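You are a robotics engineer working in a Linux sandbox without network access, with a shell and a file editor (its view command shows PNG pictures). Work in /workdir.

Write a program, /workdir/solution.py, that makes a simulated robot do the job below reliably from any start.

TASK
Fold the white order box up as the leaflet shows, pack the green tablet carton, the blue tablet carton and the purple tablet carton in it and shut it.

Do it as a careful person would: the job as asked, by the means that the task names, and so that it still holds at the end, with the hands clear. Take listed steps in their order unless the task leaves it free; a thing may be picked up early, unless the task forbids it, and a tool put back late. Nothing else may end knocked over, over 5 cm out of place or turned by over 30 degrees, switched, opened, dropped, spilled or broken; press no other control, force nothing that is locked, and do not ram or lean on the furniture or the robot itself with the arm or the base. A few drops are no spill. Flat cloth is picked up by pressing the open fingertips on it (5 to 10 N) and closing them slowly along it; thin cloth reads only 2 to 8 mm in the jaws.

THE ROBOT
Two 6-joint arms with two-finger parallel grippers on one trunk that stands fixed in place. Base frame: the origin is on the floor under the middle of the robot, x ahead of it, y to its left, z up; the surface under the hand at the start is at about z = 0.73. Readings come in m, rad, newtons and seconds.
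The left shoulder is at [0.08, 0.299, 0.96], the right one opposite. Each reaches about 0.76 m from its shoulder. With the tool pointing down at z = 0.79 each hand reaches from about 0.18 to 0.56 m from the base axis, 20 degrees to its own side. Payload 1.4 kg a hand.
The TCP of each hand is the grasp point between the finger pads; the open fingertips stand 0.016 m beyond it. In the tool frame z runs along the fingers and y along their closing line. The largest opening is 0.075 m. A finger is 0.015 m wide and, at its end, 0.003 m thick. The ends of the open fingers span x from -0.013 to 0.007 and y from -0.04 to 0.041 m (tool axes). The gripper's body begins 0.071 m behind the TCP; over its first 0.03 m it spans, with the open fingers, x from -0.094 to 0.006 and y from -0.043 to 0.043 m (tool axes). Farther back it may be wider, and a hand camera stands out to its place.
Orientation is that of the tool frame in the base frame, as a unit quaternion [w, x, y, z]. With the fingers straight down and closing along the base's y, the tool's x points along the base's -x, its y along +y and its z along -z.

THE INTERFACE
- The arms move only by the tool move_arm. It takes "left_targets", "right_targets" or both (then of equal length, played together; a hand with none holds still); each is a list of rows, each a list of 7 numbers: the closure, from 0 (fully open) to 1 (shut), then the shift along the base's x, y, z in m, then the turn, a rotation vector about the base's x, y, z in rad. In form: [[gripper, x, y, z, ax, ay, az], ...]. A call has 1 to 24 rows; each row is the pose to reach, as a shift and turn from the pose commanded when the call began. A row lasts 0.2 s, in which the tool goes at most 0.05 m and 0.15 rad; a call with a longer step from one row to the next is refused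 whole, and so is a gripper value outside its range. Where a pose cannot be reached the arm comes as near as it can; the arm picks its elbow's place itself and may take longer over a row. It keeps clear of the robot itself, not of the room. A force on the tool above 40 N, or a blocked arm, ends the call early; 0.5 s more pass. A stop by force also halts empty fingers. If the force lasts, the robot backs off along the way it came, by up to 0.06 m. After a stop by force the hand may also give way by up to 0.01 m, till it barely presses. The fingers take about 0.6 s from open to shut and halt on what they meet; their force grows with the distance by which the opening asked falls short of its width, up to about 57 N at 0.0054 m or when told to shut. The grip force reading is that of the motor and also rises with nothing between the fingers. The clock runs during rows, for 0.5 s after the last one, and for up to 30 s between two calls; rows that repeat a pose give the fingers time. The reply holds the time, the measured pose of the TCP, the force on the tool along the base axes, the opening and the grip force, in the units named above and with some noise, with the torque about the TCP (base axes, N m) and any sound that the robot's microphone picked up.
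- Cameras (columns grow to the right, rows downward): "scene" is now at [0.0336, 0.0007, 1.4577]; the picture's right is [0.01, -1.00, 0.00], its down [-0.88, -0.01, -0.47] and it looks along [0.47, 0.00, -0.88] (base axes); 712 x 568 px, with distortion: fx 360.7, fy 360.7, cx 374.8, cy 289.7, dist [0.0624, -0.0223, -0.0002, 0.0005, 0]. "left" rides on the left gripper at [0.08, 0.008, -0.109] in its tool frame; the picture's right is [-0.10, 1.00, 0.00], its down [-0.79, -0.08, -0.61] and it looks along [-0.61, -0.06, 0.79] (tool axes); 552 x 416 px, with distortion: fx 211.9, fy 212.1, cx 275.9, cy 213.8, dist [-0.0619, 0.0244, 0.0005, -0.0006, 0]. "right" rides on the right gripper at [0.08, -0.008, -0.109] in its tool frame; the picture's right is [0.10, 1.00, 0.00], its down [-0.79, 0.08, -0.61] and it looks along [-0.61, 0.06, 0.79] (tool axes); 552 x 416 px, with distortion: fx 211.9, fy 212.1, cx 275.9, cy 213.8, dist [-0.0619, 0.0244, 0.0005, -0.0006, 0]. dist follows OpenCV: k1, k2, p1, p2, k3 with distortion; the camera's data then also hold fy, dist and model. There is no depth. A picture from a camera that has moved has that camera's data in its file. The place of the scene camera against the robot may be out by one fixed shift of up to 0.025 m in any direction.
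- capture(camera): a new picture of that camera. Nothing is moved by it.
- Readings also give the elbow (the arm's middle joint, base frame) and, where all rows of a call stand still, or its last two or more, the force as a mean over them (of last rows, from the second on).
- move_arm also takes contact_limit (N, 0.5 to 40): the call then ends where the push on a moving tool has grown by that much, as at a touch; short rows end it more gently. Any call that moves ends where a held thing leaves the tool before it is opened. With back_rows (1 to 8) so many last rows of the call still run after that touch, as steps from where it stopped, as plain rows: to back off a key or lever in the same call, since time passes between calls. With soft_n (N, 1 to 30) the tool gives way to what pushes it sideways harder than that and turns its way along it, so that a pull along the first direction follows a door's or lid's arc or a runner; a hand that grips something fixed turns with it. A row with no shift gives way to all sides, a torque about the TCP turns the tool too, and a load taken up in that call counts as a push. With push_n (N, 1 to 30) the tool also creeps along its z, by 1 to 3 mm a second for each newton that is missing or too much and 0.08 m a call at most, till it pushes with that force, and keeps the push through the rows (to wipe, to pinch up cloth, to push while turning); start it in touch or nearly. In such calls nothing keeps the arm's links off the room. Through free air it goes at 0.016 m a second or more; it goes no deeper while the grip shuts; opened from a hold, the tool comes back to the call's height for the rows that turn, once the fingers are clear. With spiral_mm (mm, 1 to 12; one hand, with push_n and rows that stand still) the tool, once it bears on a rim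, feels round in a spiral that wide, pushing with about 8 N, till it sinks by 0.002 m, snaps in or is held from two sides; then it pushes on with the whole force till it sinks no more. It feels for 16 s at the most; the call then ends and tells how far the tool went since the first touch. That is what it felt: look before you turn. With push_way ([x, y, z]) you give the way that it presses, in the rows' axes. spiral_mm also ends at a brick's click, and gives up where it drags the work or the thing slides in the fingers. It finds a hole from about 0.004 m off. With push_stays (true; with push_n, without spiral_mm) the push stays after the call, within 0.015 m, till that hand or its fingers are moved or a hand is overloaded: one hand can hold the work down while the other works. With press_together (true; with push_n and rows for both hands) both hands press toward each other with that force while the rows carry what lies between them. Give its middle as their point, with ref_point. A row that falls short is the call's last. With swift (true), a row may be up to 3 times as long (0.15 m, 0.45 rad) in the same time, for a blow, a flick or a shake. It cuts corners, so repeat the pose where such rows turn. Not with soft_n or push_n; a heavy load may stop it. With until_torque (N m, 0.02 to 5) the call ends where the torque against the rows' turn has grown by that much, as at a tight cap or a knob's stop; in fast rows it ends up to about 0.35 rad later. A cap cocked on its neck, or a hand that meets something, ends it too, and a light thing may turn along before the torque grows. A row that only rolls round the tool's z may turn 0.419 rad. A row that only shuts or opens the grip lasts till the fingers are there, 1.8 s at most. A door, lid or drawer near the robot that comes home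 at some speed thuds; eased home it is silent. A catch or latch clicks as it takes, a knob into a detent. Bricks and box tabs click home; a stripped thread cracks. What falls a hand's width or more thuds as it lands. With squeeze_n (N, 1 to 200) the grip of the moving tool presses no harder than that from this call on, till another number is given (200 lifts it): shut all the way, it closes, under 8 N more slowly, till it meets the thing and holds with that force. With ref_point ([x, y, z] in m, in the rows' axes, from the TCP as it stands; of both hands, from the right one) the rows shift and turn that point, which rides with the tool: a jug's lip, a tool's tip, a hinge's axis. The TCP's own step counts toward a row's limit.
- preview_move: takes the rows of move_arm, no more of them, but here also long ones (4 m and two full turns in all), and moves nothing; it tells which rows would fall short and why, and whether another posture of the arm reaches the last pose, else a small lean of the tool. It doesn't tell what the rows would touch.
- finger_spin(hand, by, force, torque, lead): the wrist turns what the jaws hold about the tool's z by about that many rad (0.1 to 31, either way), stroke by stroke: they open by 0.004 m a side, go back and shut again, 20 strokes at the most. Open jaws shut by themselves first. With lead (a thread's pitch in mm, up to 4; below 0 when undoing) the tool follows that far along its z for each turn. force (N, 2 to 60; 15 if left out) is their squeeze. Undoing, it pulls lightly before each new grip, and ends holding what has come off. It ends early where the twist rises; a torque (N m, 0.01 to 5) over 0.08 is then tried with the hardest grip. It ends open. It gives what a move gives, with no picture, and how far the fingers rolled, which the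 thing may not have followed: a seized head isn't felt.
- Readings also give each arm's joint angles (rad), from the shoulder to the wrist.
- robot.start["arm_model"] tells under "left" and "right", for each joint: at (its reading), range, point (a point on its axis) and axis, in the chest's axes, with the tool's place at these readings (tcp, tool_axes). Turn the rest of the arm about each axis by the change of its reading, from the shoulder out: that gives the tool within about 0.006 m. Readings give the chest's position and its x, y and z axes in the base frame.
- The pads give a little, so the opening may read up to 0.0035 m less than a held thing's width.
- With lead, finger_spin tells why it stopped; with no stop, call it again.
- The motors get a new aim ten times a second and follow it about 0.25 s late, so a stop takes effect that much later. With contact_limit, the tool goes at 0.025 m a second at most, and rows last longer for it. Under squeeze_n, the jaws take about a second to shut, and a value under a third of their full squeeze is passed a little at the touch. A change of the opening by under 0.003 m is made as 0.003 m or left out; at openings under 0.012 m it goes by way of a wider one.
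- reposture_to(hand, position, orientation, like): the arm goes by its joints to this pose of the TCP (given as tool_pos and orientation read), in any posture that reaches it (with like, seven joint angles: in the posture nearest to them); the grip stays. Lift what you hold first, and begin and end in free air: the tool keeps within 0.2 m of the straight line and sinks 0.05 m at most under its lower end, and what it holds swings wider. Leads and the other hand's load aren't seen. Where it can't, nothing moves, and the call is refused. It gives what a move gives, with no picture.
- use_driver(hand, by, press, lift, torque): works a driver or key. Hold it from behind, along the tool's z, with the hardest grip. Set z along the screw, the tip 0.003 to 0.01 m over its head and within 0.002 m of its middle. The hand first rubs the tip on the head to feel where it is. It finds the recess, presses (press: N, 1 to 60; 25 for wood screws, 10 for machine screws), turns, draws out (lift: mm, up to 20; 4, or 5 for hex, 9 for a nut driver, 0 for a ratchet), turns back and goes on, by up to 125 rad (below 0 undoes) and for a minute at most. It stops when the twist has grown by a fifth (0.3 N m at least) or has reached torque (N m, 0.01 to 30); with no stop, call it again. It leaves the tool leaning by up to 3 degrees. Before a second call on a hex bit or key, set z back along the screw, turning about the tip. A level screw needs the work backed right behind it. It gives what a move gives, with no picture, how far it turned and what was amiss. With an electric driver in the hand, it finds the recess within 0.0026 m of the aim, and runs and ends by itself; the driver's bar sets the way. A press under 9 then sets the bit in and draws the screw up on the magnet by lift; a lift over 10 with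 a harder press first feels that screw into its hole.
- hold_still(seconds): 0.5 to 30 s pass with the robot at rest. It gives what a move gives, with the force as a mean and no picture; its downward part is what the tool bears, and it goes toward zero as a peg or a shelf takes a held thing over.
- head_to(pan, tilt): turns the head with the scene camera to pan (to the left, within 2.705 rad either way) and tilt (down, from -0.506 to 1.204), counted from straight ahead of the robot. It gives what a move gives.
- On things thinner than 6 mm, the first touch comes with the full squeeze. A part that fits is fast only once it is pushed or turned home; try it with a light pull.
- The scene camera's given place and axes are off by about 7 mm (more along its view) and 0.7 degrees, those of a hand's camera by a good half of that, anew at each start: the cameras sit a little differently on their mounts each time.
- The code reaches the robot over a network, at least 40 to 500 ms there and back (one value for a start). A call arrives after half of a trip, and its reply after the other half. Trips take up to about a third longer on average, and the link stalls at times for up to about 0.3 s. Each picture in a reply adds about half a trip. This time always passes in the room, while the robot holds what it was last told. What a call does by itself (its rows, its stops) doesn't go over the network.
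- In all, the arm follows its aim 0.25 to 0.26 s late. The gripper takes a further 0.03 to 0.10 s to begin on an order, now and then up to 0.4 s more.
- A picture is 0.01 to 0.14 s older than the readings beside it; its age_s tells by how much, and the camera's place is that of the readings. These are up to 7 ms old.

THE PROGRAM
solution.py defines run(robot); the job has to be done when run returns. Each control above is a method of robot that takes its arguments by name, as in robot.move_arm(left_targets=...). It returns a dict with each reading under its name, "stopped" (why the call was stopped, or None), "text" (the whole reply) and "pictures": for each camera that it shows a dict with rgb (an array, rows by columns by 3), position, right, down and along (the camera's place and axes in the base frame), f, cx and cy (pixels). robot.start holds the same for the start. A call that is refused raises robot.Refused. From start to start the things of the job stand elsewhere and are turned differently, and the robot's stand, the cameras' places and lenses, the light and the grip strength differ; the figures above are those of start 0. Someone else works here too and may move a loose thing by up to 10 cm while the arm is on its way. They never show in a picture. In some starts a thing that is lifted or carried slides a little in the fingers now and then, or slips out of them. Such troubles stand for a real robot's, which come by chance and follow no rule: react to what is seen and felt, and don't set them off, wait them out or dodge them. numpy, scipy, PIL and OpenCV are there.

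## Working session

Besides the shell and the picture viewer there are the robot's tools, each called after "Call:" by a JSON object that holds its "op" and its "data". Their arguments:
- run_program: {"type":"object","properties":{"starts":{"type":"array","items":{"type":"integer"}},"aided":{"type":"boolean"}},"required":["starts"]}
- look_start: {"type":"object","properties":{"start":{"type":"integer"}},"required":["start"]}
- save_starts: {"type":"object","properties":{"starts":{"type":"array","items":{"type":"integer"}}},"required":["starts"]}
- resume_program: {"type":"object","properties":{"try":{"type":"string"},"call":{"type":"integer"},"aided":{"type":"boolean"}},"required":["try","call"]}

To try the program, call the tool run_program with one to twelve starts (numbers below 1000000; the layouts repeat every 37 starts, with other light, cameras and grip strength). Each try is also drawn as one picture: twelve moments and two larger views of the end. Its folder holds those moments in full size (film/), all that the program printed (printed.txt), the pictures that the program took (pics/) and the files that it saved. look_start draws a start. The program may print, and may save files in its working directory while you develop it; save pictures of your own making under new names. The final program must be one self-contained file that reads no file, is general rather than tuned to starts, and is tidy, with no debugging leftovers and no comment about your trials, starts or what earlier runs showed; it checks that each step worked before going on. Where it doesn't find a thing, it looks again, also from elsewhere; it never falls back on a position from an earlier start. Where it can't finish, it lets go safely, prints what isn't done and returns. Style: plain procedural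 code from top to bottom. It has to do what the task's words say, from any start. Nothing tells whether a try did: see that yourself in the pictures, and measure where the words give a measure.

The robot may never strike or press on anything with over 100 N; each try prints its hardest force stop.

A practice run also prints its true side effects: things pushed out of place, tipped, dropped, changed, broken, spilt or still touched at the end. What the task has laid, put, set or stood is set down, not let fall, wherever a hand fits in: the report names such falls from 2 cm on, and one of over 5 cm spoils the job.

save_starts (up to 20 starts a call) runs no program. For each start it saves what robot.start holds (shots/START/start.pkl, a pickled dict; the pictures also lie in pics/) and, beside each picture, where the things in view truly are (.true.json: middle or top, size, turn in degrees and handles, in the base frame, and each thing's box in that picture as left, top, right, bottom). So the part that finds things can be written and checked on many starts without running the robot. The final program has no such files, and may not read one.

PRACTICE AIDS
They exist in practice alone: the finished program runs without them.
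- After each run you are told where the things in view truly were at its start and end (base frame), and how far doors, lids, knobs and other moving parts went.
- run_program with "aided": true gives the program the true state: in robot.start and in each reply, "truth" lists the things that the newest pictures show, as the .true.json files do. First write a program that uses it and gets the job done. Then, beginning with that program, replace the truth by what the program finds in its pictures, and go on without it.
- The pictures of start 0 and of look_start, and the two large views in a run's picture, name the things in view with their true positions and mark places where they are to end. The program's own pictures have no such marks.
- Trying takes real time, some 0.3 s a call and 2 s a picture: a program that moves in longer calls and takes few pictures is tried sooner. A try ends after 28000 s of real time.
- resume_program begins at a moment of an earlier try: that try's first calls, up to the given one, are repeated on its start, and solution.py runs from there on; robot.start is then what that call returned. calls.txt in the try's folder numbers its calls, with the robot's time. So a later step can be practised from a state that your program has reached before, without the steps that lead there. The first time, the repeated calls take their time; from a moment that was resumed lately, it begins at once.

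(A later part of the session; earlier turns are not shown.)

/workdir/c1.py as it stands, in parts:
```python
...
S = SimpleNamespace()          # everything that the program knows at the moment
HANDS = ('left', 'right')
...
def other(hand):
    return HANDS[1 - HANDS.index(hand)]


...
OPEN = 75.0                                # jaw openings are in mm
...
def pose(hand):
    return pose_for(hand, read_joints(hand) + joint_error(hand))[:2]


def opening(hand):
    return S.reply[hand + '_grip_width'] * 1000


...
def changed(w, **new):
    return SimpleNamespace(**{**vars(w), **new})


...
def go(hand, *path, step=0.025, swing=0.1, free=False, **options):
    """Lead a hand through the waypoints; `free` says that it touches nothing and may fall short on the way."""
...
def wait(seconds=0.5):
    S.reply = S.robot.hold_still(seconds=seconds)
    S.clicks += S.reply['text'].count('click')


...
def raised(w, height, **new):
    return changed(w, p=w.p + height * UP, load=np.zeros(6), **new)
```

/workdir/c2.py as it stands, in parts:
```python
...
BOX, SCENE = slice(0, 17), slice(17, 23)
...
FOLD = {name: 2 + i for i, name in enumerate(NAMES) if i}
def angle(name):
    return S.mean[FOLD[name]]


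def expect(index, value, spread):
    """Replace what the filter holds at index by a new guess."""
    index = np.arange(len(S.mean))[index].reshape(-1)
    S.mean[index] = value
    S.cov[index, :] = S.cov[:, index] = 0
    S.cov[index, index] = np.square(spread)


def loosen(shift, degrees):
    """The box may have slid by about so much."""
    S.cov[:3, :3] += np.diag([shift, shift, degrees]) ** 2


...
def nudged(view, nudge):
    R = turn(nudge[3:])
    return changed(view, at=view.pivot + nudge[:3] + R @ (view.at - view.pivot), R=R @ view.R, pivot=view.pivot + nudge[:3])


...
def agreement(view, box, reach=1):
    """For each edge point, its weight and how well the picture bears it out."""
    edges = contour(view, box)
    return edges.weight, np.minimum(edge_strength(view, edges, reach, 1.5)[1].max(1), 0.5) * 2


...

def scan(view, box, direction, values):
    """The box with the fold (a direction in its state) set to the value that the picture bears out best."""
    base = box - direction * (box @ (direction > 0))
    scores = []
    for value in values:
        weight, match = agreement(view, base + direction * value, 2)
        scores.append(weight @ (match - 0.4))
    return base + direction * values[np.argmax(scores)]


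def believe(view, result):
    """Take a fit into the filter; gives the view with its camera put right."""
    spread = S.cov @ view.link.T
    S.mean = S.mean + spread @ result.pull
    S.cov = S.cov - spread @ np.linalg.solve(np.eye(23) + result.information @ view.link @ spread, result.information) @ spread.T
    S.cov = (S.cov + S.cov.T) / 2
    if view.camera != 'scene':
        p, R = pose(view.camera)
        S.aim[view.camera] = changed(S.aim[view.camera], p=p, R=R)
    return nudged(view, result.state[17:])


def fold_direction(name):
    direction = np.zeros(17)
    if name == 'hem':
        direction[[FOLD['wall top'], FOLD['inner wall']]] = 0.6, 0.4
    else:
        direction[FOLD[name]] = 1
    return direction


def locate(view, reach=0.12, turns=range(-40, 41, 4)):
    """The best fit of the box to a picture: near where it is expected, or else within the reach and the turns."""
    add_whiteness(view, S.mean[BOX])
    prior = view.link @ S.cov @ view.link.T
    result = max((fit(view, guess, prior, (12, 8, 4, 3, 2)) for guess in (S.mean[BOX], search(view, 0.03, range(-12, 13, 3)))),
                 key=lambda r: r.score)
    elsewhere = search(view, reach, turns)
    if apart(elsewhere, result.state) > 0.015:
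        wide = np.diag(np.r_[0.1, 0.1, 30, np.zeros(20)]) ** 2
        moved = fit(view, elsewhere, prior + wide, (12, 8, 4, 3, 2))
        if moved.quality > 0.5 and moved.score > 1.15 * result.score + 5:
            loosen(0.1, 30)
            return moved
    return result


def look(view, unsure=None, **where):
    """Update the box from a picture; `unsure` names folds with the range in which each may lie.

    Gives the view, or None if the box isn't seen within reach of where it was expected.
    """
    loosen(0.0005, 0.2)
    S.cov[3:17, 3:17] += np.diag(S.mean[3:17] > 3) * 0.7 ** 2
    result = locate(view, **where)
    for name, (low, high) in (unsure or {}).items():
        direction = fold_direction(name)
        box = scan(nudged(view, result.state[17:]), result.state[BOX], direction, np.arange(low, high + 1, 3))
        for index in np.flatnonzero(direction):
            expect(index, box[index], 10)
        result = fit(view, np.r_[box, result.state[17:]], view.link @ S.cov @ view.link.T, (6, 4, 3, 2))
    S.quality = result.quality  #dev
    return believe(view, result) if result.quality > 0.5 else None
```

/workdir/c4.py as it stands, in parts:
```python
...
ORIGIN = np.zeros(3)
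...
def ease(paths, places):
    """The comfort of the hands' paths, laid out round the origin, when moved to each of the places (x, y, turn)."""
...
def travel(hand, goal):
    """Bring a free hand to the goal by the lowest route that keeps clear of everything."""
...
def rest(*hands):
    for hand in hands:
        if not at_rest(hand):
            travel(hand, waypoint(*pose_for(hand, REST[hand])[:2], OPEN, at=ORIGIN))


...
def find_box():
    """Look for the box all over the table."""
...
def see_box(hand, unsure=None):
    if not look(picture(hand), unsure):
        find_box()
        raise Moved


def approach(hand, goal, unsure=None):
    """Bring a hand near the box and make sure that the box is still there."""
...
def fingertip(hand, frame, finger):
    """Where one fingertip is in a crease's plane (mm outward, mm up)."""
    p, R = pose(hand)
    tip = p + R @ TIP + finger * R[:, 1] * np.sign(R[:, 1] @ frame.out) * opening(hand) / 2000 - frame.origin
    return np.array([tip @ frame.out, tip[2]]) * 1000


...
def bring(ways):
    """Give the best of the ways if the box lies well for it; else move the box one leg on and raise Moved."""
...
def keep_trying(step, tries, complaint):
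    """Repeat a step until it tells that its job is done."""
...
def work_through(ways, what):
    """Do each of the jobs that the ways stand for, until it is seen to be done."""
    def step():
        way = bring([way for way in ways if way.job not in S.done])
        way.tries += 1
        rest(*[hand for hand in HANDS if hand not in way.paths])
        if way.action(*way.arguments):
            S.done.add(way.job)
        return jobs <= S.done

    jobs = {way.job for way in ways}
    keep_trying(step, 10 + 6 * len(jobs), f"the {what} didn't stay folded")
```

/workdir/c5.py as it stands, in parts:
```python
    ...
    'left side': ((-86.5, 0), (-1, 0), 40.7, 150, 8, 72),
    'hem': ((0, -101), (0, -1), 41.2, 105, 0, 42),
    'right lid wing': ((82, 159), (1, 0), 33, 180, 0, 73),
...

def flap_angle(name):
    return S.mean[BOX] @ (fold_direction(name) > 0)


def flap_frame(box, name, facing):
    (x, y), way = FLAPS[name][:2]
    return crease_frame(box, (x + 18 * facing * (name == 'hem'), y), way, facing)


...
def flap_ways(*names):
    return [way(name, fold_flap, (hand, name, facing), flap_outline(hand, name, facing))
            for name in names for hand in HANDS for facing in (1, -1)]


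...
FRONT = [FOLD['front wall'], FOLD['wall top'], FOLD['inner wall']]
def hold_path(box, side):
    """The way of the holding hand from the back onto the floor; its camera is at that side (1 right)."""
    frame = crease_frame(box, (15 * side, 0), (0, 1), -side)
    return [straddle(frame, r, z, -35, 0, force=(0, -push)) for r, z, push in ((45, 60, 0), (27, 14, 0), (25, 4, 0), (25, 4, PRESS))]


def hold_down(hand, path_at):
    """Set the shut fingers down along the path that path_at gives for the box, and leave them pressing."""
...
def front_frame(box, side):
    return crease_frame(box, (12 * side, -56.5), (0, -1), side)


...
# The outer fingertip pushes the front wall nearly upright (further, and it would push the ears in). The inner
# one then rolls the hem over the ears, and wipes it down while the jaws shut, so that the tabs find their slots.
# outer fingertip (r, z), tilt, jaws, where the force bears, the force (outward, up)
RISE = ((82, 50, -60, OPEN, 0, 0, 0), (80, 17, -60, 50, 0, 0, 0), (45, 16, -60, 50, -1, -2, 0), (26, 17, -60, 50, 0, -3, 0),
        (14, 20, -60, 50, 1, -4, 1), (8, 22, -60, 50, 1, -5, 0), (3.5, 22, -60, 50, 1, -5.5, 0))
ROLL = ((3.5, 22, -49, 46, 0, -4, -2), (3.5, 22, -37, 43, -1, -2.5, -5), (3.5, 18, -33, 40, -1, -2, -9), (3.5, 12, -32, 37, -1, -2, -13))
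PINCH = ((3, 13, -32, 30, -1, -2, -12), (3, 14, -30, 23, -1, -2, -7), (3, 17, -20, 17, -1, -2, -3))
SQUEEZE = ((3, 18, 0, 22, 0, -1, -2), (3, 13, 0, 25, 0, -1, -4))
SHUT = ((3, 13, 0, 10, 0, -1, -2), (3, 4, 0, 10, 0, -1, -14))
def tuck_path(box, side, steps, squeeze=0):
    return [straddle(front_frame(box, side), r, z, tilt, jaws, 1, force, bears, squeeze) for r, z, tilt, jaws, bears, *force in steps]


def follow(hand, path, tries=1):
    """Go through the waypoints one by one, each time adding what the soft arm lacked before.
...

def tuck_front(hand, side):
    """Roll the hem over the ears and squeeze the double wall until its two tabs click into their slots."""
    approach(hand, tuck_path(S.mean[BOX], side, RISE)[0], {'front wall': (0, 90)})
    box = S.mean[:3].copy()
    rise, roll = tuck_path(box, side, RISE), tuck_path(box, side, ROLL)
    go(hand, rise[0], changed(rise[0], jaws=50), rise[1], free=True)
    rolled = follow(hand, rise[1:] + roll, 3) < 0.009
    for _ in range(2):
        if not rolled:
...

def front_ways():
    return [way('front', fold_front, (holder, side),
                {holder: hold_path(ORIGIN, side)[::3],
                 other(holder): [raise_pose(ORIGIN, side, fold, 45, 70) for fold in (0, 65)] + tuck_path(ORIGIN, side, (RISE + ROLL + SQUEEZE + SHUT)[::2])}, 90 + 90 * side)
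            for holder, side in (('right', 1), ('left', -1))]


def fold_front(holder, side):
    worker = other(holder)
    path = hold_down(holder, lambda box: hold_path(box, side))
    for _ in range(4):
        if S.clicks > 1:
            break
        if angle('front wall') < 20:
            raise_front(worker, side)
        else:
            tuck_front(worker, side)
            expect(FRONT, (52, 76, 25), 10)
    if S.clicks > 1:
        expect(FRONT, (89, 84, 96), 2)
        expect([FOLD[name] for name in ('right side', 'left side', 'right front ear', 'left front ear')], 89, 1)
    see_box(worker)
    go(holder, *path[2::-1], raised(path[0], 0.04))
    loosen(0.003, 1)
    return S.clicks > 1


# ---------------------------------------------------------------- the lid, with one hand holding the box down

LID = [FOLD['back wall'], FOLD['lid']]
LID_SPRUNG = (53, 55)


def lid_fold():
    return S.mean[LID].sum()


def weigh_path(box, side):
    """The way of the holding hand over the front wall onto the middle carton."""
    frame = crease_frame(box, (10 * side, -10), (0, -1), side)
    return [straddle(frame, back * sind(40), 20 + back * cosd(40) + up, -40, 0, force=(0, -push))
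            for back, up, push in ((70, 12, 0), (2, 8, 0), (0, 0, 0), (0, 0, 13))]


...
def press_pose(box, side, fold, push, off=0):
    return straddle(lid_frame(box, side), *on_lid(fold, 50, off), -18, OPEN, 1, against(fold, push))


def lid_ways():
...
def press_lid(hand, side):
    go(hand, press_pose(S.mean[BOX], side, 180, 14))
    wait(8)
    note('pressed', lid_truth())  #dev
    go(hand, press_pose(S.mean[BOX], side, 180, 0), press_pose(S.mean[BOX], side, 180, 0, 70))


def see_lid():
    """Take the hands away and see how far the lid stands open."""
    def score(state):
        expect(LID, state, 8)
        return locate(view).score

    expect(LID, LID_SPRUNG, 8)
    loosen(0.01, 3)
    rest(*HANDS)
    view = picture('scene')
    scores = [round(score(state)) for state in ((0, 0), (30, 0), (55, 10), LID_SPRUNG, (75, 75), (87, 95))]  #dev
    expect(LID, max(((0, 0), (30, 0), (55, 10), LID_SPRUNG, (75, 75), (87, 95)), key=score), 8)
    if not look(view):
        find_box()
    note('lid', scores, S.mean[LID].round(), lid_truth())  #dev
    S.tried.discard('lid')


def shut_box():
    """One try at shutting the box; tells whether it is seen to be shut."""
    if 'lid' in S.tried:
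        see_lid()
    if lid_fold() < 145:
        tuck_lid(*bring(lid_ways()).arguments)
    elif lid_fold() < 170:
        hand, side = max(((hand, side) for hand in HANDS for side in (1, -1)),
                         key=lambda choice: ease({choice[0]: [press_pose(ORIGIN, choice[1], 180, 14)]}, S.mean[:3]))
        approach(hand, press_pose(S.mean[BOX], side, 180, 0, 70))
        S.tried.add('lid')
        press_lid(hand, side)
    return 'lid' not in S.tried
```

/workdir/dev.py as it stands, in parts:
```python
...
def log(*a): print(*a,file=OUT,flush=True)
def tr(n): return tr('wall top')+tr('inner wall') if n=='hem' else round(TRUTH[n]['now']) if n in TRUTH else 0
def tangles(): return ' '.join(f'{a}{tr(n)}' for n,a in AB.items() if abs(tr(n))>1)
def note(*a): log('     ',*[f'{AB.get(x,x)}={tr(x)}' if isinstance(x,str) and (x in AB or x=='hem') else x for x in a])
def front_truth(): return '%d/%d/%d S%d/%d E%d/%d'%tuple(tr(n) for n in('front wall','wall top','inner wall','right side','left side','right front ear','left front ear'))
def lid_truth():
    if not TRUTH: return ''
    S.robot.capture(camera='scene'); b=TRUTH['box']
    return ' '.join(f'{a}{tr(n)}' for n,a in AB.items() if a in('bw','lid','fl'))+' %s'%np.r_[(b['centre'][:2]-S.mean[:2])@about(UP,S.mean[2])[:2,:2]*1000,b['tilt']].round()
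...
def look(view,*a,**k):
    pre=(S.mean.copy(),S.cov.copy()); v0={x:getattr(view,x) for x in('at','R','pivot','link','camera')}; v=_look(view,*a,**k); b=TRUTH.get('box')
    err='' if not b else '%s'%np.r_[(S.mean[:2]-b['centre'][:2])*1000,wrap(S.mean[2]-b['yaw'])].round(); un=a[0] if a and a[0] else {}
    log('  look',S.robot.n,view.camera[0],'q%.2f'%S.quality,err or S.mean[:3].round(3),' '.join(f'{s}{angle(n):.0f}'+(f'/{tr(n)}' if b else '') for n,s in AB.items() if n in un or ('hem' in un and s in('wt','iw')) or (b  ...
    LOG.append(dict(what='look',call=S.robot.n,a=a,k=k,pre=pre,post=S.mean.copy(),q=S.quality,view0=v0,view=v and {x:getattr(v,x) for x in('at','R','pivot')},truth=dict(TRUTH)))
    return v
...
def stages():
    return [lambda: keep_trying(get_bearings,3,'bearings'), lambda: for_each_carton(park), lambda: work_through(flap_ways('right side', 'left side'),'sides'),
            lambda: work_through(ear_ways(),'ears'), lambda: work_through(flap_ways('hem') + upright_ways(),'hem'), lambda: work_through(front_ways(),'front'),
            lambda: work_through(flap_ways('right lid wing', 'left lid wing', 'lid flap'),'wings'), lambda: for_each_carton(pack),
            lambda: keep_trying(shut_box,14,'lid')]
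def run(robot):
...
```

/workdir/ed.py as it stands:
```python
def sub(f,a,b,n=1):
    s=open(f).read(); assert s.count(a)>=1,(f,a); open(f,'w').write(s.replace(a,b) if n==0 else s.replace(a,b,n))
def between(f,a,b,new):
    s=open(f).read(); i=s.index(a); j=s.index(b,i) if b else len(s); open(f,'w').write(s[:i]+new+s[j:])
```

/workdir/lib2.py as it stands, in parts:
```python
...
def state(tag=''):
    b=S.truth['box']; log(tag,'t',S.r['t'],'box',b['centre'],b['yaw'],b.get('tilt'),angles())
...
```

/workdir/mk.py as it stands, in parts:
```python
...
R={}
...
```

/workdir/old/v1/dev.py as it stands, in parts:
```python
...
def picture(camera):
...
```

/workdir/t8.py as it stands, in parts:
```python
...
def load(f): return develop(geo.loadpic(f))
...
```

View /workdir/pics/v1.png

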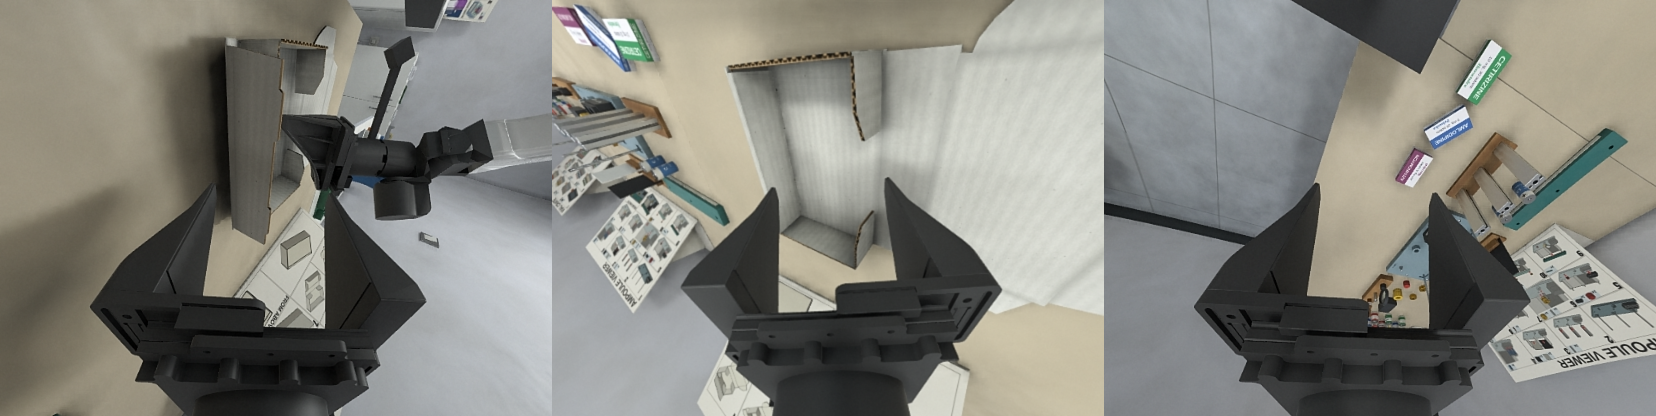

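```bash
cd /workdir; cat > e.py <<'E'
from ed import *
between('c5.py',"def tuck_front(hand, side):","def front_ways():",'''def seat_tabs(hand, box, side):
    """Squeeze the double wall shut, then ease the grip while pushing down, so that the pads drag the tabs home."""
    shut, push = tuck_path(box, side, SHUT, 10)
    go(hand, *tuck_path(box, side, LOWER), step=0.005, squeeze_n=200)
    go(hand, *[shut] * 3)
    wait(1)
    thickness = opening(hand)
    note('squeezed', round(thickness, 1), round(fingertip(hand, front_frame(box, side), 1)[1]), front_truth())  #dev
    if 6 < thickness < 11:
        for force in (30, 22, 16, 12, 8):
            if S.clicks < 2:
                go(hand, *[push] * 4, squeeze_n=force)
        note('eased', S.clicks, front_truth())  #dev
        go(hand, changed(raised(push, 0), p=pose(hand)[0]))
    return 6 < thickness < 21


def tuck_front(hand, side):
    """Roll the hem over the ears and work the double wall until its two tabs click into their slots."""
    approach(hand, tuck_path(S.mean[BOX], side, RISE)[0], {'front wall': (0, 90)})
    box = S.mean[:3].copy()
    rise, roll = tuck_path(box, side, RISE), tuck_path(box, side, ROLL)
    expect(FRONT, (52, 56, 35), (5, 5, 20))
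    go(hand, rise[0], changed(rise[0], jaws=50), rise[1], free=True)
    if follow(hand, rise[1:] + roll, 3) < 0.012:
        go(hand, *tuck_path(box, side, PINCH, 8), step=0.005, squeeze_n=35)
        note('pinched', round(opening(hand)), front_truth())  #dev
        for _ in range(4):
            if not seat_tabs(hand, box, side) or S.clicks > 1:
                break
    last = raised(S.aim[hand], 0, jaws=max(S.aim[hand].jaws, 40))
    go(hand, last, last, raised(last, 0.05), raised(last, 0.05, jaws=OPEN), squeeze_n=200)


''')
between('c5.py',"def fold_front(holder, side):","# ---------------------------------------------------------------- the lid",'''def fold_front(holder, side):
    worker = other(holder)
    path = hold_down(holder, lambda box: hold_path(box, side))
    try:
        for _ in range(4):
            if S.clicks < 2:
                (raise_front if angle('front wall') < 20 else tuck_front)(worker, side)
    finally:
        if S.clicks > 1:
            S.done.add('front')
            expect(FRONT, (89, 81, 98), 2)
            expect([FOLD[name] for name in ('right side', 'left side', 'right front ear', 'left front ear')], 89, 1)
    go(holder, *path[2::-1], raised(path[0], 0.04))
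    loosen(0.003, 1)
    see_box(worker)


''')
sub('c5.py',"SQUEEZE = ","LOWER = "); sub('c5.py',"ROLL + SQUEEZE +","ROLL + LOWER +")
sub('c5.py',"""one then rolls the hem over the ears, and wipes it down while the jaws shut, so that the tabs find their slots.""","""one then rolls the hem (wall top and inner wall) over the ears, and the jaws pinch it down.""")
sub('c5.py',"    'hem': ((0, -101), (0, -1), 41.2,","    'wall top': ((0, -101), (0, -1), 41.2,")
sub('c5.py',"""def flap_angle(name):
    return S.mean[BOX] @ (fold_direction(name) > 0)


""","")
sub('c5.py',"flap_angle(","angle(",0); sub('c5.py',"name == 'hem'","name == 'wall top'",0)
sub('c6.py',"'hem')","'wall top')",0)
between('c2.py',"def fold_direction(name):","def locate(","")
between('c2.py',"def scan(view","def believe(",'''def scan(view, box, index, values):
    """The box with one fold set to the value that the picture bears out best."""
    boxes = np.tile(box, (len(values), 1))
    boxes[:, index] = values
    return boxes[np.argmax([weight @ (match - 0.4) for weight, match in (agreement(view, each, 2) for each in boxes)])]


''')
sub('c2.py',"""        direction = fold_direction(name)
        box = scan(nudged(view, result.state[17:]), result.state[BOX], direction, np.arange(low, high + 1, 3))
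        for index in np.flatnonzero(direction):
            expect(index, box[index], 10)
""","""        box = scan(nudged(view, result.state[17:]), result.state[BOX], FOLD[name], np.arange(low, high + 1, 3))
        expect(FOLD[name], box[FOLD[name]], 10)
""")
sub('c4.py',"""    def step():
        way = bring([way for way in ways if way.job not in S.done])
        way.tries += 1
        rest(*[hand for hand in HANDS if hand not in way.paths])
        if way.action(*way.arguments):
            S.done.add(way.job)
        return jobs <= S.done
""","""    def step():
        if not jobs <= S.done:
            way = bring([way for way in ways if way.job not in S.done])
            way.tries += 1
            rest(*[hand for hand in HANDS if hand not in way.paths])
            if way.action(*way.arguments):
                S.done.add(way.job)
        return jobs <= S.done
""")
sub('dev.py',"flap_ways('hem')","flap_ways('wall top')")
E
python3 e.py; grep -n "hem\|flap_angle\|fold_direction" c?.py mock.py | grep -v "them\|\"\"\"\|^c5.py:[0-9]*:#" | cut -c1-160; cat c6.py; cat mock.py
```

```text
c6.py:255:        work_through(flap_ways('wall top') + upright_ways(), 'hem and the sides')
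mock.py:32:        d=G['fold_direction'](name); now=S.mean[:17]@(d>0); to=G['FLAPS'][name][5]+14 if name in G['FLAPS'] and hi==105 else 88 if 'ear' in name or l
# ---------------------------------------------------------------- handling the cartons

STATION = np.array([0.39, 0])      # about where both hands can work on the box
PLACES_INSIDE = (-50, 0, 50)


def carton_grip(place, facing, z, jaws):
    return straddle(crease_frame(place, (0, 0), (0, 1), facing), 0, z, 0, jaws)


def carton_outline(hand, facing, place=ORIGIN):
    return {hand: [carton_grip(place, facing, z, 60) for z in (6, 62)]}


def grip_ease(hand, places):
    """For each place, how well the hand takes a carton there, and the facing for that."""
    values = np.array([ease(carton_outline(hand, facing), places) for facing in (1, -1)])
    return values.max(0), 1 - 2 * values.argmax(0)


def take_from_memory(name):
    """Where a carton lies; it is looked for if that isn't known. From here on it no longer counts as being in the way."""
    if name in S.cartons:
        return S.cartons.pop(name)
    for view in side_views():
        inside_box = [(place_inside(S.mean[BOX], x, 1), 0.03) for x in PLACES_INSIDE if 'front' in S.done]
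        for centre, reach in [(np.array([0.4, 0, 0]), 0.6)] + inside_box:
            place = find_carton(view, name, centre, reach)
            if place is not None:
                return place
    raise Stuck(f"the {name} carton can't be seen")


def see_carton(hand, name, place, goal):
    """Bring the hand to the goal near a carton and find the carton from there."""
    travel(hand, goal)
    view = picture(hand)
    seen = find_carton(view, name, place, 0.03, 30)
    if seen is None:
        seen = find_carton(view, name, place, 0.14)
    note('carton', name, 'q%.2f' % S.quality, seen is not None and carton_error(name, seen))  #dev
    if seen is None:
        raise Moved
    return seen


def free_table(places, box):
    """How far a carton at each of the places would be from the table's edge, the box and other things."""
    points = np.concatenate([places[..., :2], 0 * places[..., :1] + TABLE], -1)
    things = np.minimum(look_up(S.room, points), carton_distance(points)) - 0.05
    from_box = look_up(ndimage.distance_transform_edt(~covered_by(panel_corners(S.mean[BOX]))) * CELL, points) - 0.045
    return np.minimum(np.minimum(things, look_up(S.footing, points) - 0.045), from_box if box else 1)


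def table_places(turns):
    return np.stack(np.meshgrid(np.arange(0.19, 0.6, 0.015), np.arange(-0.6, 0.6, 0.015), turns), -1).reshape(-1, 3)


def draw_nearer(name, place):
    """Drag a carton that no hand can grip to where one can."""
    leanings = np.array([about(UP, a) @ about([0, 1, 0], lean) @ about(UP, b - a) @ DOWN
                         for lean in (8, 20, 32, 44, 54) for a in range(0, 360, 20) for b in range(0, 360, 20)])
    top = np.array([0, 0, 1000 * CARTON_TOP])
    hand = max(HANDS, key=lambda hand: drag_ease(hand, on_box(place, *top), leanings).max())
    goals = table_places([place[2]])
    cost = np.linalg.norm(goals - place, axis=1) + 20 * np.maximum(-free_table(np.linspace(place, goals, 12)[2:], True), 0).mean(0)
    cost += 0.1 * lack(grip_ease(hand, goals)[0]) + (free_table(goals, False) < 0)
    goal = goals[cost.argmin()]
    eases = np.minimum(*(drag_ease(hand, on_box(end, *top), leanings) for end in (place, goal)))
    if cost.min() > 1 or eases.max() < 0.05:
        raise Stuck(f"the {name} carton is out of reach")
    R = leanings[(np.minimum(eases, AMPLE) - 0.1 * leanings[:, 2, 2]).argmax()]
    note('draw', name, hand, goal.round(2), round(cost.min(), 2), round(eases.max(), 2), R[:, 2].round(2))  #dev
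    rest(other(hand))
    seen = see_carton(hand, name, place, waypoint(on_box(place, *top) + 0.07 * UP, R, OPEN))
    if apart(seen, place) < 0.04:
        drag(hand, np.array([on_box(p, *top) for p in np.linspace(seen, goal, 8)]), [R] * 8)
        seen = see_carton(hand, name, np.r_[goal[:2], seen[2]], S.aim[hand])
    S.cartons[name] = seen
    raise Moved


def pick_up(hand, name, place, facing):
    rest(other(hand))
    seen = see_carton(hand, name, place, carton_grip(place, facing, 62, OPEN))
    if apart(seen, place) > 0.035:
        S.cartons[name] = seen
        raise Moved
    go(hand, carton_grip(seen, facing, 62, 60), carton_grip(seen, facing, 25, 60), free=True)
    settle(hand)
    go(hand, carton_grip(seen, facing, 6 + 3 * over_box(seen), 60))
    if not 34 < grip(hand, S.aim[hand], 25) < 44:
        raise Halted
    go(hand, raised(S.aim[hand], 0.018))


def carry(hand, goal):
    """Take the held carton to the goal waypoint by the lowest route that keeps clear of everything."""
    start, things = S.aim[hand], box_points(S.mean[BOX])
    things = np.vstack([things, [on_box(c, x, 0, 20) for c in S.cartons.values() for x in (-25, 25)] or things])
    detours = [[changed(end, p=np.array([x, y, start.p[2]]))] for x in (0.25, 0.28, 0.31)
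               for y in np.linspace(start.p[1], goal.p[1], 5) for end in (start, goal)]
    routes = []
    for detour in [[]] + detours:
        p, R = joint_route(hand, *(joints_for(hand, w.p, w.R) for w in [start, *detour, goal]))
        below = ((np.linalg.norm(p[:, None, :2] - things[:, :2], axis=-1) < 0.075) * (things[:, 2] - TABLE)).max(1)
        p[:, 2] = TABLE + TIP[2] + np.maximum(below + 0.016, 0.024)
        centres, radii = spheres(hand, p, R, 40)
        clear = [np.minimum((look_up(S.room, centres + height * UP) - radii).min(-1), look_up(S.room, p + height * UP) - 0.03) > 0.012
                 for height in HEIGHTS]
        p[:, 2] = ndimage.maximum_filter1d(p[:, 2] + HEIGHTS[np.argmax(clear, 0)], 3)
        room = min(joint_margin(joints_for(hand, p, R)).min() - 0.05, from_plate(*spheres(hand, p, R, 40)).min(), look_up(S.footing, p).min())
        if room > 0.01 or not detour:
            routes.append((p[:, 2].max() + p[:, 2].mean() + 0.001 * len(p), p, R))
    _, p, R = min(routes, key=lambda route: route[0])
    note('carry at', round((p[:, 2].max() - TABLE - TIP[2]) * 1000))  #dev
    go(hand, *[changed(start, p=p, R=R) for p, R in zip(p, R)], goal, free=True)
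    if opening(hand) < 30:
        raise Halted


def set_down(hand, place, facing, z):
    go(hand, carton_grip(place, facing, z + 18, 0), free=True)
    settle(hand)
    go(hand, carton_grip(place, facing, z + 4, 0), step=0.008)
    go(hand, *[carton_grip(place, facing, z + 4, 46)] * 3, carton_grip(place, facing, 62, 46), carton_grip(place, facing, 62, OPEN), squeeze_n=200)


def out_of_the_way(places):
    """How far places are from where the blank lies and where it will be turned about."""
    return np.minimum(np.minimum(*(np.linalg.norm(places[..., :2] - centre, axis=-1) for centre in (STATION, S.mean[:2]))), 0.37)


def park(name):
    """Move a carton one step toward a spot where it isn't in the way of the folding; tells whether it may stay."""
    place = take_from_memory(name)
    spots = table_places(np.arange(0, 180, 30))
    spots = spots[free_table(spots, False) > 0]
    eases = {hand: grip_ease(hand, spots)[0] for hand in HANDS}
    worth = {hand: out_of_the_way(spots) - 0.03 * lack(eases[hand]) - (free_table(spots, True) < 0) for hand in HANDS}
    takers = [hand for hand in HANDS if grip_ease(hand, place)[0] > ENOUGH - 0.02]
    best = max(HANDS, key=lambda hand: min(worth[hand].max(), 0.29) + 0.03 * (hand in takers))
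    note('park', name, round(out_of_the_way(place), 2), takers, {h: round(worth[h].max(), 2) for h in HANDS})  #dev
    if out_of_the_way(place) > min(worth[best].max() - 0.03, 0.3) or not takers and np.linalg.norm(place[:2] - STATION) > 0.2:
        S.cartons[name] = place
        return True
    if not takers:
        draw_nearer(name, place)
    hand = best if best in takers else takers[0]
    spot = spots[((worth[hand] if hand == best else np.minimum(*eases.values())) - 0.2 * np.hypot(*(spots - place)[:, :2].T)).argmax()]
    facing = grip_ease(hand, place)[1][0]
    spot[2] += 180 * (grip_ease(hand, spot)[1][0] != facing)
    note('to', hand, spot.round(2))  #dev
    pick_up(hand, name, place, facing)
    carry(hand, carton_grip(spot, facing, 26, 0))
    set_down(hand, spot, facing, 3 * over_box(spot))
    S.cartons[name] = see_carton(hand, name, spot, S.aim[hand])
    return hand == best


def place_inside(box, x, end):
    return np.r_[on_box(box, x, 2, 0)[:2], box[2] + 90 * end]


def lies_inside(place):
    x, y, degrees = in_box_frame(place)
    return abs(x) < 63 and abs(y - 2) < 17 and abs(abs(degrees) - 90) < 15


def pack(name):
    """Move a carton one step toward its place in the box; tells whether it is seen to lie there."""
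    place = take_from_memory(name)
    if not lies_inside(place):
        facings = {hand: facing[0] for hand in HANDS for value, facing in [grip_ease(hand, place)] if value > ENOUGH - 0.02}
        if not facings:
            draw_nearer(name, place)
        S.cartons[name] = place
        hand, x, end = bring([way(name + ' carton', None, (hand, x, end), carton_outline(hand, facings[hand], place_inside(ORIGIN, x, end)))
                              for hand in facings for x in PLACES_INSIDE if x not in S.packed for end in (1, -1)]).arguments
        facing, source = facings[hand], S.cartons.pop(name)
        pick_up(hand, name, source, facing)
        carry(hand, carton_grip(place_inside(S.mean[BOX], x, end), facing, 58, 0))
        box_seen, place = look(picture(hand)), place_inside(S.mean[BOX], x, end)
        if not box_seen or ease(carton_outline(hand, facing), place)[0] < 0.05:
            carry(hand, carton_grip(source, facing, 26, 0))
            set_down(hand, source, facing, 0)
            S.cartons[name] = source
            find_box()
            return False
        go(hand, carton_grip(place, facing, 58, 0), free=True)
        set_down(hand, place, facing, 3)
        look(picture(hand))
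        place = see_carton(hand, name, place, S.aim[hand])
    if not lies_inside(place):
        S.cartons[name] = place
        return False
    S.packed.add(min(PLACES_INSIDE, key=lambda x: abs(x - in_box_frame(place)[0])))
    return True


def for_each_carton(step):
    for name in BANDS:
        keep_trying(lambda: step(name), 10, f"the {name} carton couldn't be moved")


# ---------------------------------------------------------------- the job

def wake(robot):
    S.robot, S.reply = robot, robot.start
    S.mean, S.cov = np.zeros(47), np.zeros((47, 47))
    S.done, S.tried, S.packed, S.cartons, S.clicks = set(), set(), set(), {}, 0
    S.room, S.footing = np.ones((2, 2, 2)), np.ones((2, 2))
    expect(slice(0, 3), [0.4, 0, 0], [0.3, 0.3, 180])
    expect(SCENE, 0, [0.012] * 3 + [0.009] * 3)
    S.sent, S.aim, S.last_q, S.heading, S.lag, S.lag_cov, S.mount, S.mount_score, S.mount_looks = ({} for _ in range(9))
    for hand in HANDS:
        # The joints may be off by degrees, but in such a way that the TCP is off by millimetres only.
        J = pose_for(hand, joints_for(hand, SHOULDER[hand] * [6, 0.4, 0.85], DOWN))[2][:3]
        information = np.diag(np.radians([1, 2.5, 2.5, 2.5, 1.8, 3.5]) ** -2) + J.T @ J / 0.005 ** 2
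        lasting = slice(ARM[hand].start, ARM[hand].start + 6)
        S.cov[lasting, lasting] = np.linalg.inv(information)
        S.aim[hand] = waypoint(UP, DOWN, min(opening(hand), OPEN))
        forget_aim(hand)
        S.heading[hand] = np.zeros(6)
        S.lag[hand] = np.array([[0, friction] for friction in (0.004, 0.02, 0.014, 0.018, 0.012, 0.012)])
        S.lag_cov[hand] = np.array([np.diag([0.004, 0.005]) ** 2] * 6)
        S.mount_score[hand], S.mount_looks[hand] = np.zeros(len(MOUNT_SHIFTS)), 0


def get_bearings():
    """Find the box, the cartons and the free table, with all three cameras agreeing on where they are."""
    rest(*HANDS)
    S.reply = S.robot.head_to(pan=0, tilt=1.05)
    for calibrated in (False, True):
        view = look(picture('scene')) if calibrated else None
        view = view or find_box()
        places = {name: find_carton(view, name, np.array([0.45, 0, 0]), 0.5) for name in BANDS}
        S.cartons = {name: place for name, place in places.items() if place is not None}
        survey(view)
        for hand in HANDS * (not calibrated):
            points = np.array([on_box(S.mean[BOX], 0, y, 20) for y in (-30, 20, 70, 120)])
            travel(hand, over_point(hand, points[drag_ease(hand, points).argmax()]))
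            look(picture(hand))
            rest(hand)
    return True


def run(robot):
    wake(robot)
    try:
        keep_trying(get_bearings, 3, "the table couldn't be looked over")
        for_each_carton(park)
        work_through(flap_ways('right side', 'left side'), 'sides')
        work_through(ear_ways(), 'ears')
        work_through(flap_ways('wall top') + upright_ways(), 'hem and the sides')
        work_through(front_ways(), 'front wall')
        work_through(flap_ways('right lid wing', 'left lid wing', 'lid flap'), "lid's wings and flap")
        for_each_carton(pack)
        keep_trying(shut_box, 14, "the lid didn't stay shut")
        print('The box is folded, packed and shut.')
    except (Stuck, robot.Refused) as trouble:
        let_go_of_all()
        for hand in HANDS:
            with suppress(Halted):
                rest(hand)
        print(f'Not finished: {trouble}. The box is not shut and holds {len(S.packed)} of the 3 cartons.')
# mock.py RUNDIR [stage] : kinematic dry run of solution.py from that run's mark (vision replaced by guesses); stage -1 = from the start with run 058's picture
import sys,pickle,json,glob,os,time,numpy as np,geo
from types import SimpleNamespace as NS
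from scipy.spatial.transform import Rotation as Rot
d=os.path.abspath(glob.glob('runs/'+sys.argv[1])[0]); stage=int(sys.argv[2]); n=int(d.split('start')[1])%37; st=pickle.load(open(f'shots/{n}/start.pkl','rb')); L=pickle.load(open(d+'/log.pkl','rb'))
tr=[r for r in L if r['what']=='look'][-1 if stage<0 else 0]['truth']
if stage>=0:
    m=[r for r in L if r['what']=='mark' and r['tag']==stage][-1]; st.update([r for r in L if r.get('call')==m['call'] and 'left_tool_pos' in r or r['what'] in('move_arm','hold_still') and r['call']<=m['call']][-1]); st['t']=0; [st.pop(k,0) for k in('what','call','args','tr','box')]
class Robot:
    class Refused(Exception): pass
    start=st; r=dict(st); calls=0; held=dict(left=0,right=0)
    def move_arm(s,**k):
        S=G['S']; s.r=dict(s.r,stopped=None,text='t:'); s.calls+=1
        for h in('left','right'):
            rows=k.get(h+'_targets')
            if not rows: continue
            A=np.vstack([np.zeros(7),rows]); assert len(rows)<=24 and A[:,0].min()>=0 and A[:,0].max()<=1 and np.isfinite(A).all()
            assert np.linalg.norm(np.diff(A[:,1:4],axis=0),axis=1).max()<=.05,'long step'
            assert (Rot.from_rotvec(A[1:,4:])*Rot.from_rotvec(A[:-1,4:]).inv()).magnitude().max()<=.15,'long turn'
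            q=S.last_q[h]; p,R=G['pose_for'](h,q)[:2]
            if G['joint_margin'](q)<0.02: G['log']('MOCK out of range',h,q.round(2),[f.name for f in G['traceback'].extract_stack()][-6:-3])
            if .075*(1-A[-1,0])>s.held[h]: s.held[h]=0
            s.r[h+'_tool_pos']=list(p); s.r[h+'_orientation']=list(np.roll(Rot.from_matrix(R).as_quat(),1)); s.r[h+'_grip_width']=max(s.held[h],.075*(1-A[-1,0])); n=len(rows)
        s.r['t']=round(s.r['t']+n*.2+.7,1); return s.r
    def capture(s,camera): return dict(pictures=st['pictures'])
    def hold_still(s,seconds): s.r=dict(s.r,t=s.r['t']+seconds); return s.r
    def head_to(s,**k): return s.r
def fake(view,unsure=None,reach=.03,turns=None):
    S=G['S']; S.quality=1
    if reach>.2: b=tr['box']; S.mean[:3]=[*b['centre'][:2],b['yaw']]
    for name,(lo,hi) in (unsure or {}).items():
        d=G['fold_direction'](name); now=S.mean[:17]@(d>0); to=G['FLAPS'][name][5]+14 if name in G['FLAPS'] and hi==105 else 88 if 'ear' in name or lo>40 else 30
        S.mean[:17]+=d*(to-now)
    return view
def carton(view,name,place,reach,swing=0):
    G['S'].quality=1; t=tr.get(name+' tablet carton'); return place if reach<.2 else t and np.r_[t['centre'][:2],t['yaw']]
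def grip(h,w,f):
    G['S'].clicks+=1; R.held[h]=.0386 if f==25 else .0025; G['go'](h,G['changed'](w,jaws=0)); return R.held[h]*1000
def survey(view):
    r=[r for r in L if r['what']=='picture'][-1]; v=G['changed'](G['develop'](geo.loadpic(sorted(glob.glob(d+'/pics/*scene.png'))[-1])),**r['view']); real(v)
    S=G['S']; S.room[G['GROUND'][...,1]<-.44]=.1
os.makedirs('/tmp/mock/'+str(n),exist_ok=True); os.chdir('/tmp/mock/'+str(n)); G={}; exec(compile(open('/workdir/solution.py').read(),'solution.py','exec'),G); real=G['survey']
G.update(locate=lambda v:NS(score=G['lid_fold']()),_look=fake,picture=lambda c:NS(at=0,R=0,pivot=0,link=0,camera=c),_fc=carton,grip=grip,survey=survey,UNTIL=99,SIMT=3000,lid_truth=lambda:'',RESUME={0:(m['snap'],0,{},stage)} if stage>=0 else None)
t0=time.time(); R=Robot(); G['run'](R); t=open('log.txt').read()
print(os.path.basename(d),'ERR' if 'Error' in t else 'ok',t.count('MOCK')+t.count('RANGE'),'warn',t.count(' leg '),'legs',R.calls,'calls',round(R.r['t']),'s cpu',round(time.time()-t0))
keys=sys.argv[3].split(',') if len(sys.argv)>3 else ['MOCK','Error','RANGE','tight']
print('|'.join([' '.join(l.split())[:200] for l in t.split('\n') if any(k in l for k in keys)])[:3500])
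```

```bash
cd /workdir; cat > e.py <<'E'
from ed import *
sub('mock.py',"""        d=G['fold_direction'](name); now=S.mean[:17]@(d>0); to=""","""        S.mean[G['FOLD'][name]]=""")
sub('mock.py',"        S.mean[:17]+=d*(to-now)\n","")
between('c5.py',"def see_lid():","def shut_box():",'''def easiest(pose_at):
    """The hand and the side with which a pose at the box is held best."""
    return max(((hand, side) for hand in HANDS for side in (1, -1)),
               key=lambda choice: ease({choice[0]: [pose_at(ORIGIN, choice[1])]}, S.mean[:3]))


def before_box(box, side):
    return raised(weigh_path(box, side)[0], 0.01, jaws=OPEN)


def see_lid():
    """Take the hands off and see from in front how far the lid stands open."""
    def score(state):
        expect(LID, state, 5)
        return locate(view).score

    expect(LID, LID_SPRUNG, 8)
    loosen(0.01, 3)
    hand, side = easiest(before_box)
    rest(other(hand))
    travel(hand, before_box(S.mean[BOX], side))
    view = picture(hand)
    scores = [round(score(state)) for state in LID_STATES]  #dev
    expect(LID, max(LID_STATES, key=score), 5)
    seen = look(view)
    note('lid', scores, S.mean[LID].round(), lid_truth())  #dev
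    if seen:
        S.tried.discard('lid')
    else:
        find_box()


''')
between('c5.py',"def shut_box():",None,'''def shut_box():
    """One step toward a shut box; tells whether it is seen to be shut."""
    if 'lid' in S.tried:
        see_lid()
    elif lid_fold() < 145:
        tuck_lid(*bring(lid_ways()).arguments)
    elif lid_fold() < 170:
        hand, side = easiest(lambda box, side: press_pose(box, side, 180, 14))
        approach(hand, press_pose(S.mean[BOX], side, 180, 0, 70))
        S.tried.add('lid')
        press_lid(hand, side)
    else:
        rest(*HANDS)
        return True
    return False
''')
sub('c5.py',"LID_SPRUNG = (53, 55)\n","LID_SPRUNG = (53, 55)\nLID_STATES = ((0, 0), (30, 0), (53, 8), (53, 32), LID_SPRUNG, (70, 70), (80, 80), (87, 95))\n")
sub('c6.py',"keep_trying(shut_box, 14,","keep_trying(shut_box, 20,"); sub('dev.py',"shut_box,14","shut_box,20")
sub('dev.py',"if 'hem' in un","if 'hem' in un") if 0 else None
E
python3 e.py; cat > x2.py <<'E'

_rp=ridge_pose; _tl=tuck_lid
def tuck_lid(holder,side):
    global ridge_pose
    bad=not hasattr(S,'sab') and int(S.robot.start['left_tool_pos'][0]*1e4)%3==0; S.sab=1
    if bad: note('SABOTAGE'); ridge_pose=lambda box,side,fold,bend,push,pinch,far,deep:_rp(box,side,fold,min(bend,50),push,min(pinch,1),far,deep)
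    try: _tl(holder,side)
    finally: ridge_pose=_rp
E
X=x2.py python3 mk.py 8 1900; for r in 39 45 60; do python3 mock.py 058_start$r -1; done; python3 - <<'E'
import pickle
print([n for n in range(37) if int(pickle.load(open(f'/workdir/shots/{n}/start.pkl','rb'))['left_tool_pos'][0]*1e4)%3==0])
E
```

```text
058_start39 ok 0 warn 10 legs 359 calls 838 s cpu 13

058_start45 ok 0 warn 9 legs 330 calls 748 s cpu 10

058_start60 ok 0 warn 9 legs 346 calls 810 s cpu 12

[1, 3, 5, 7, 8, 10, 17, 18, 20, 22, 23, 29, 30, 32]
```

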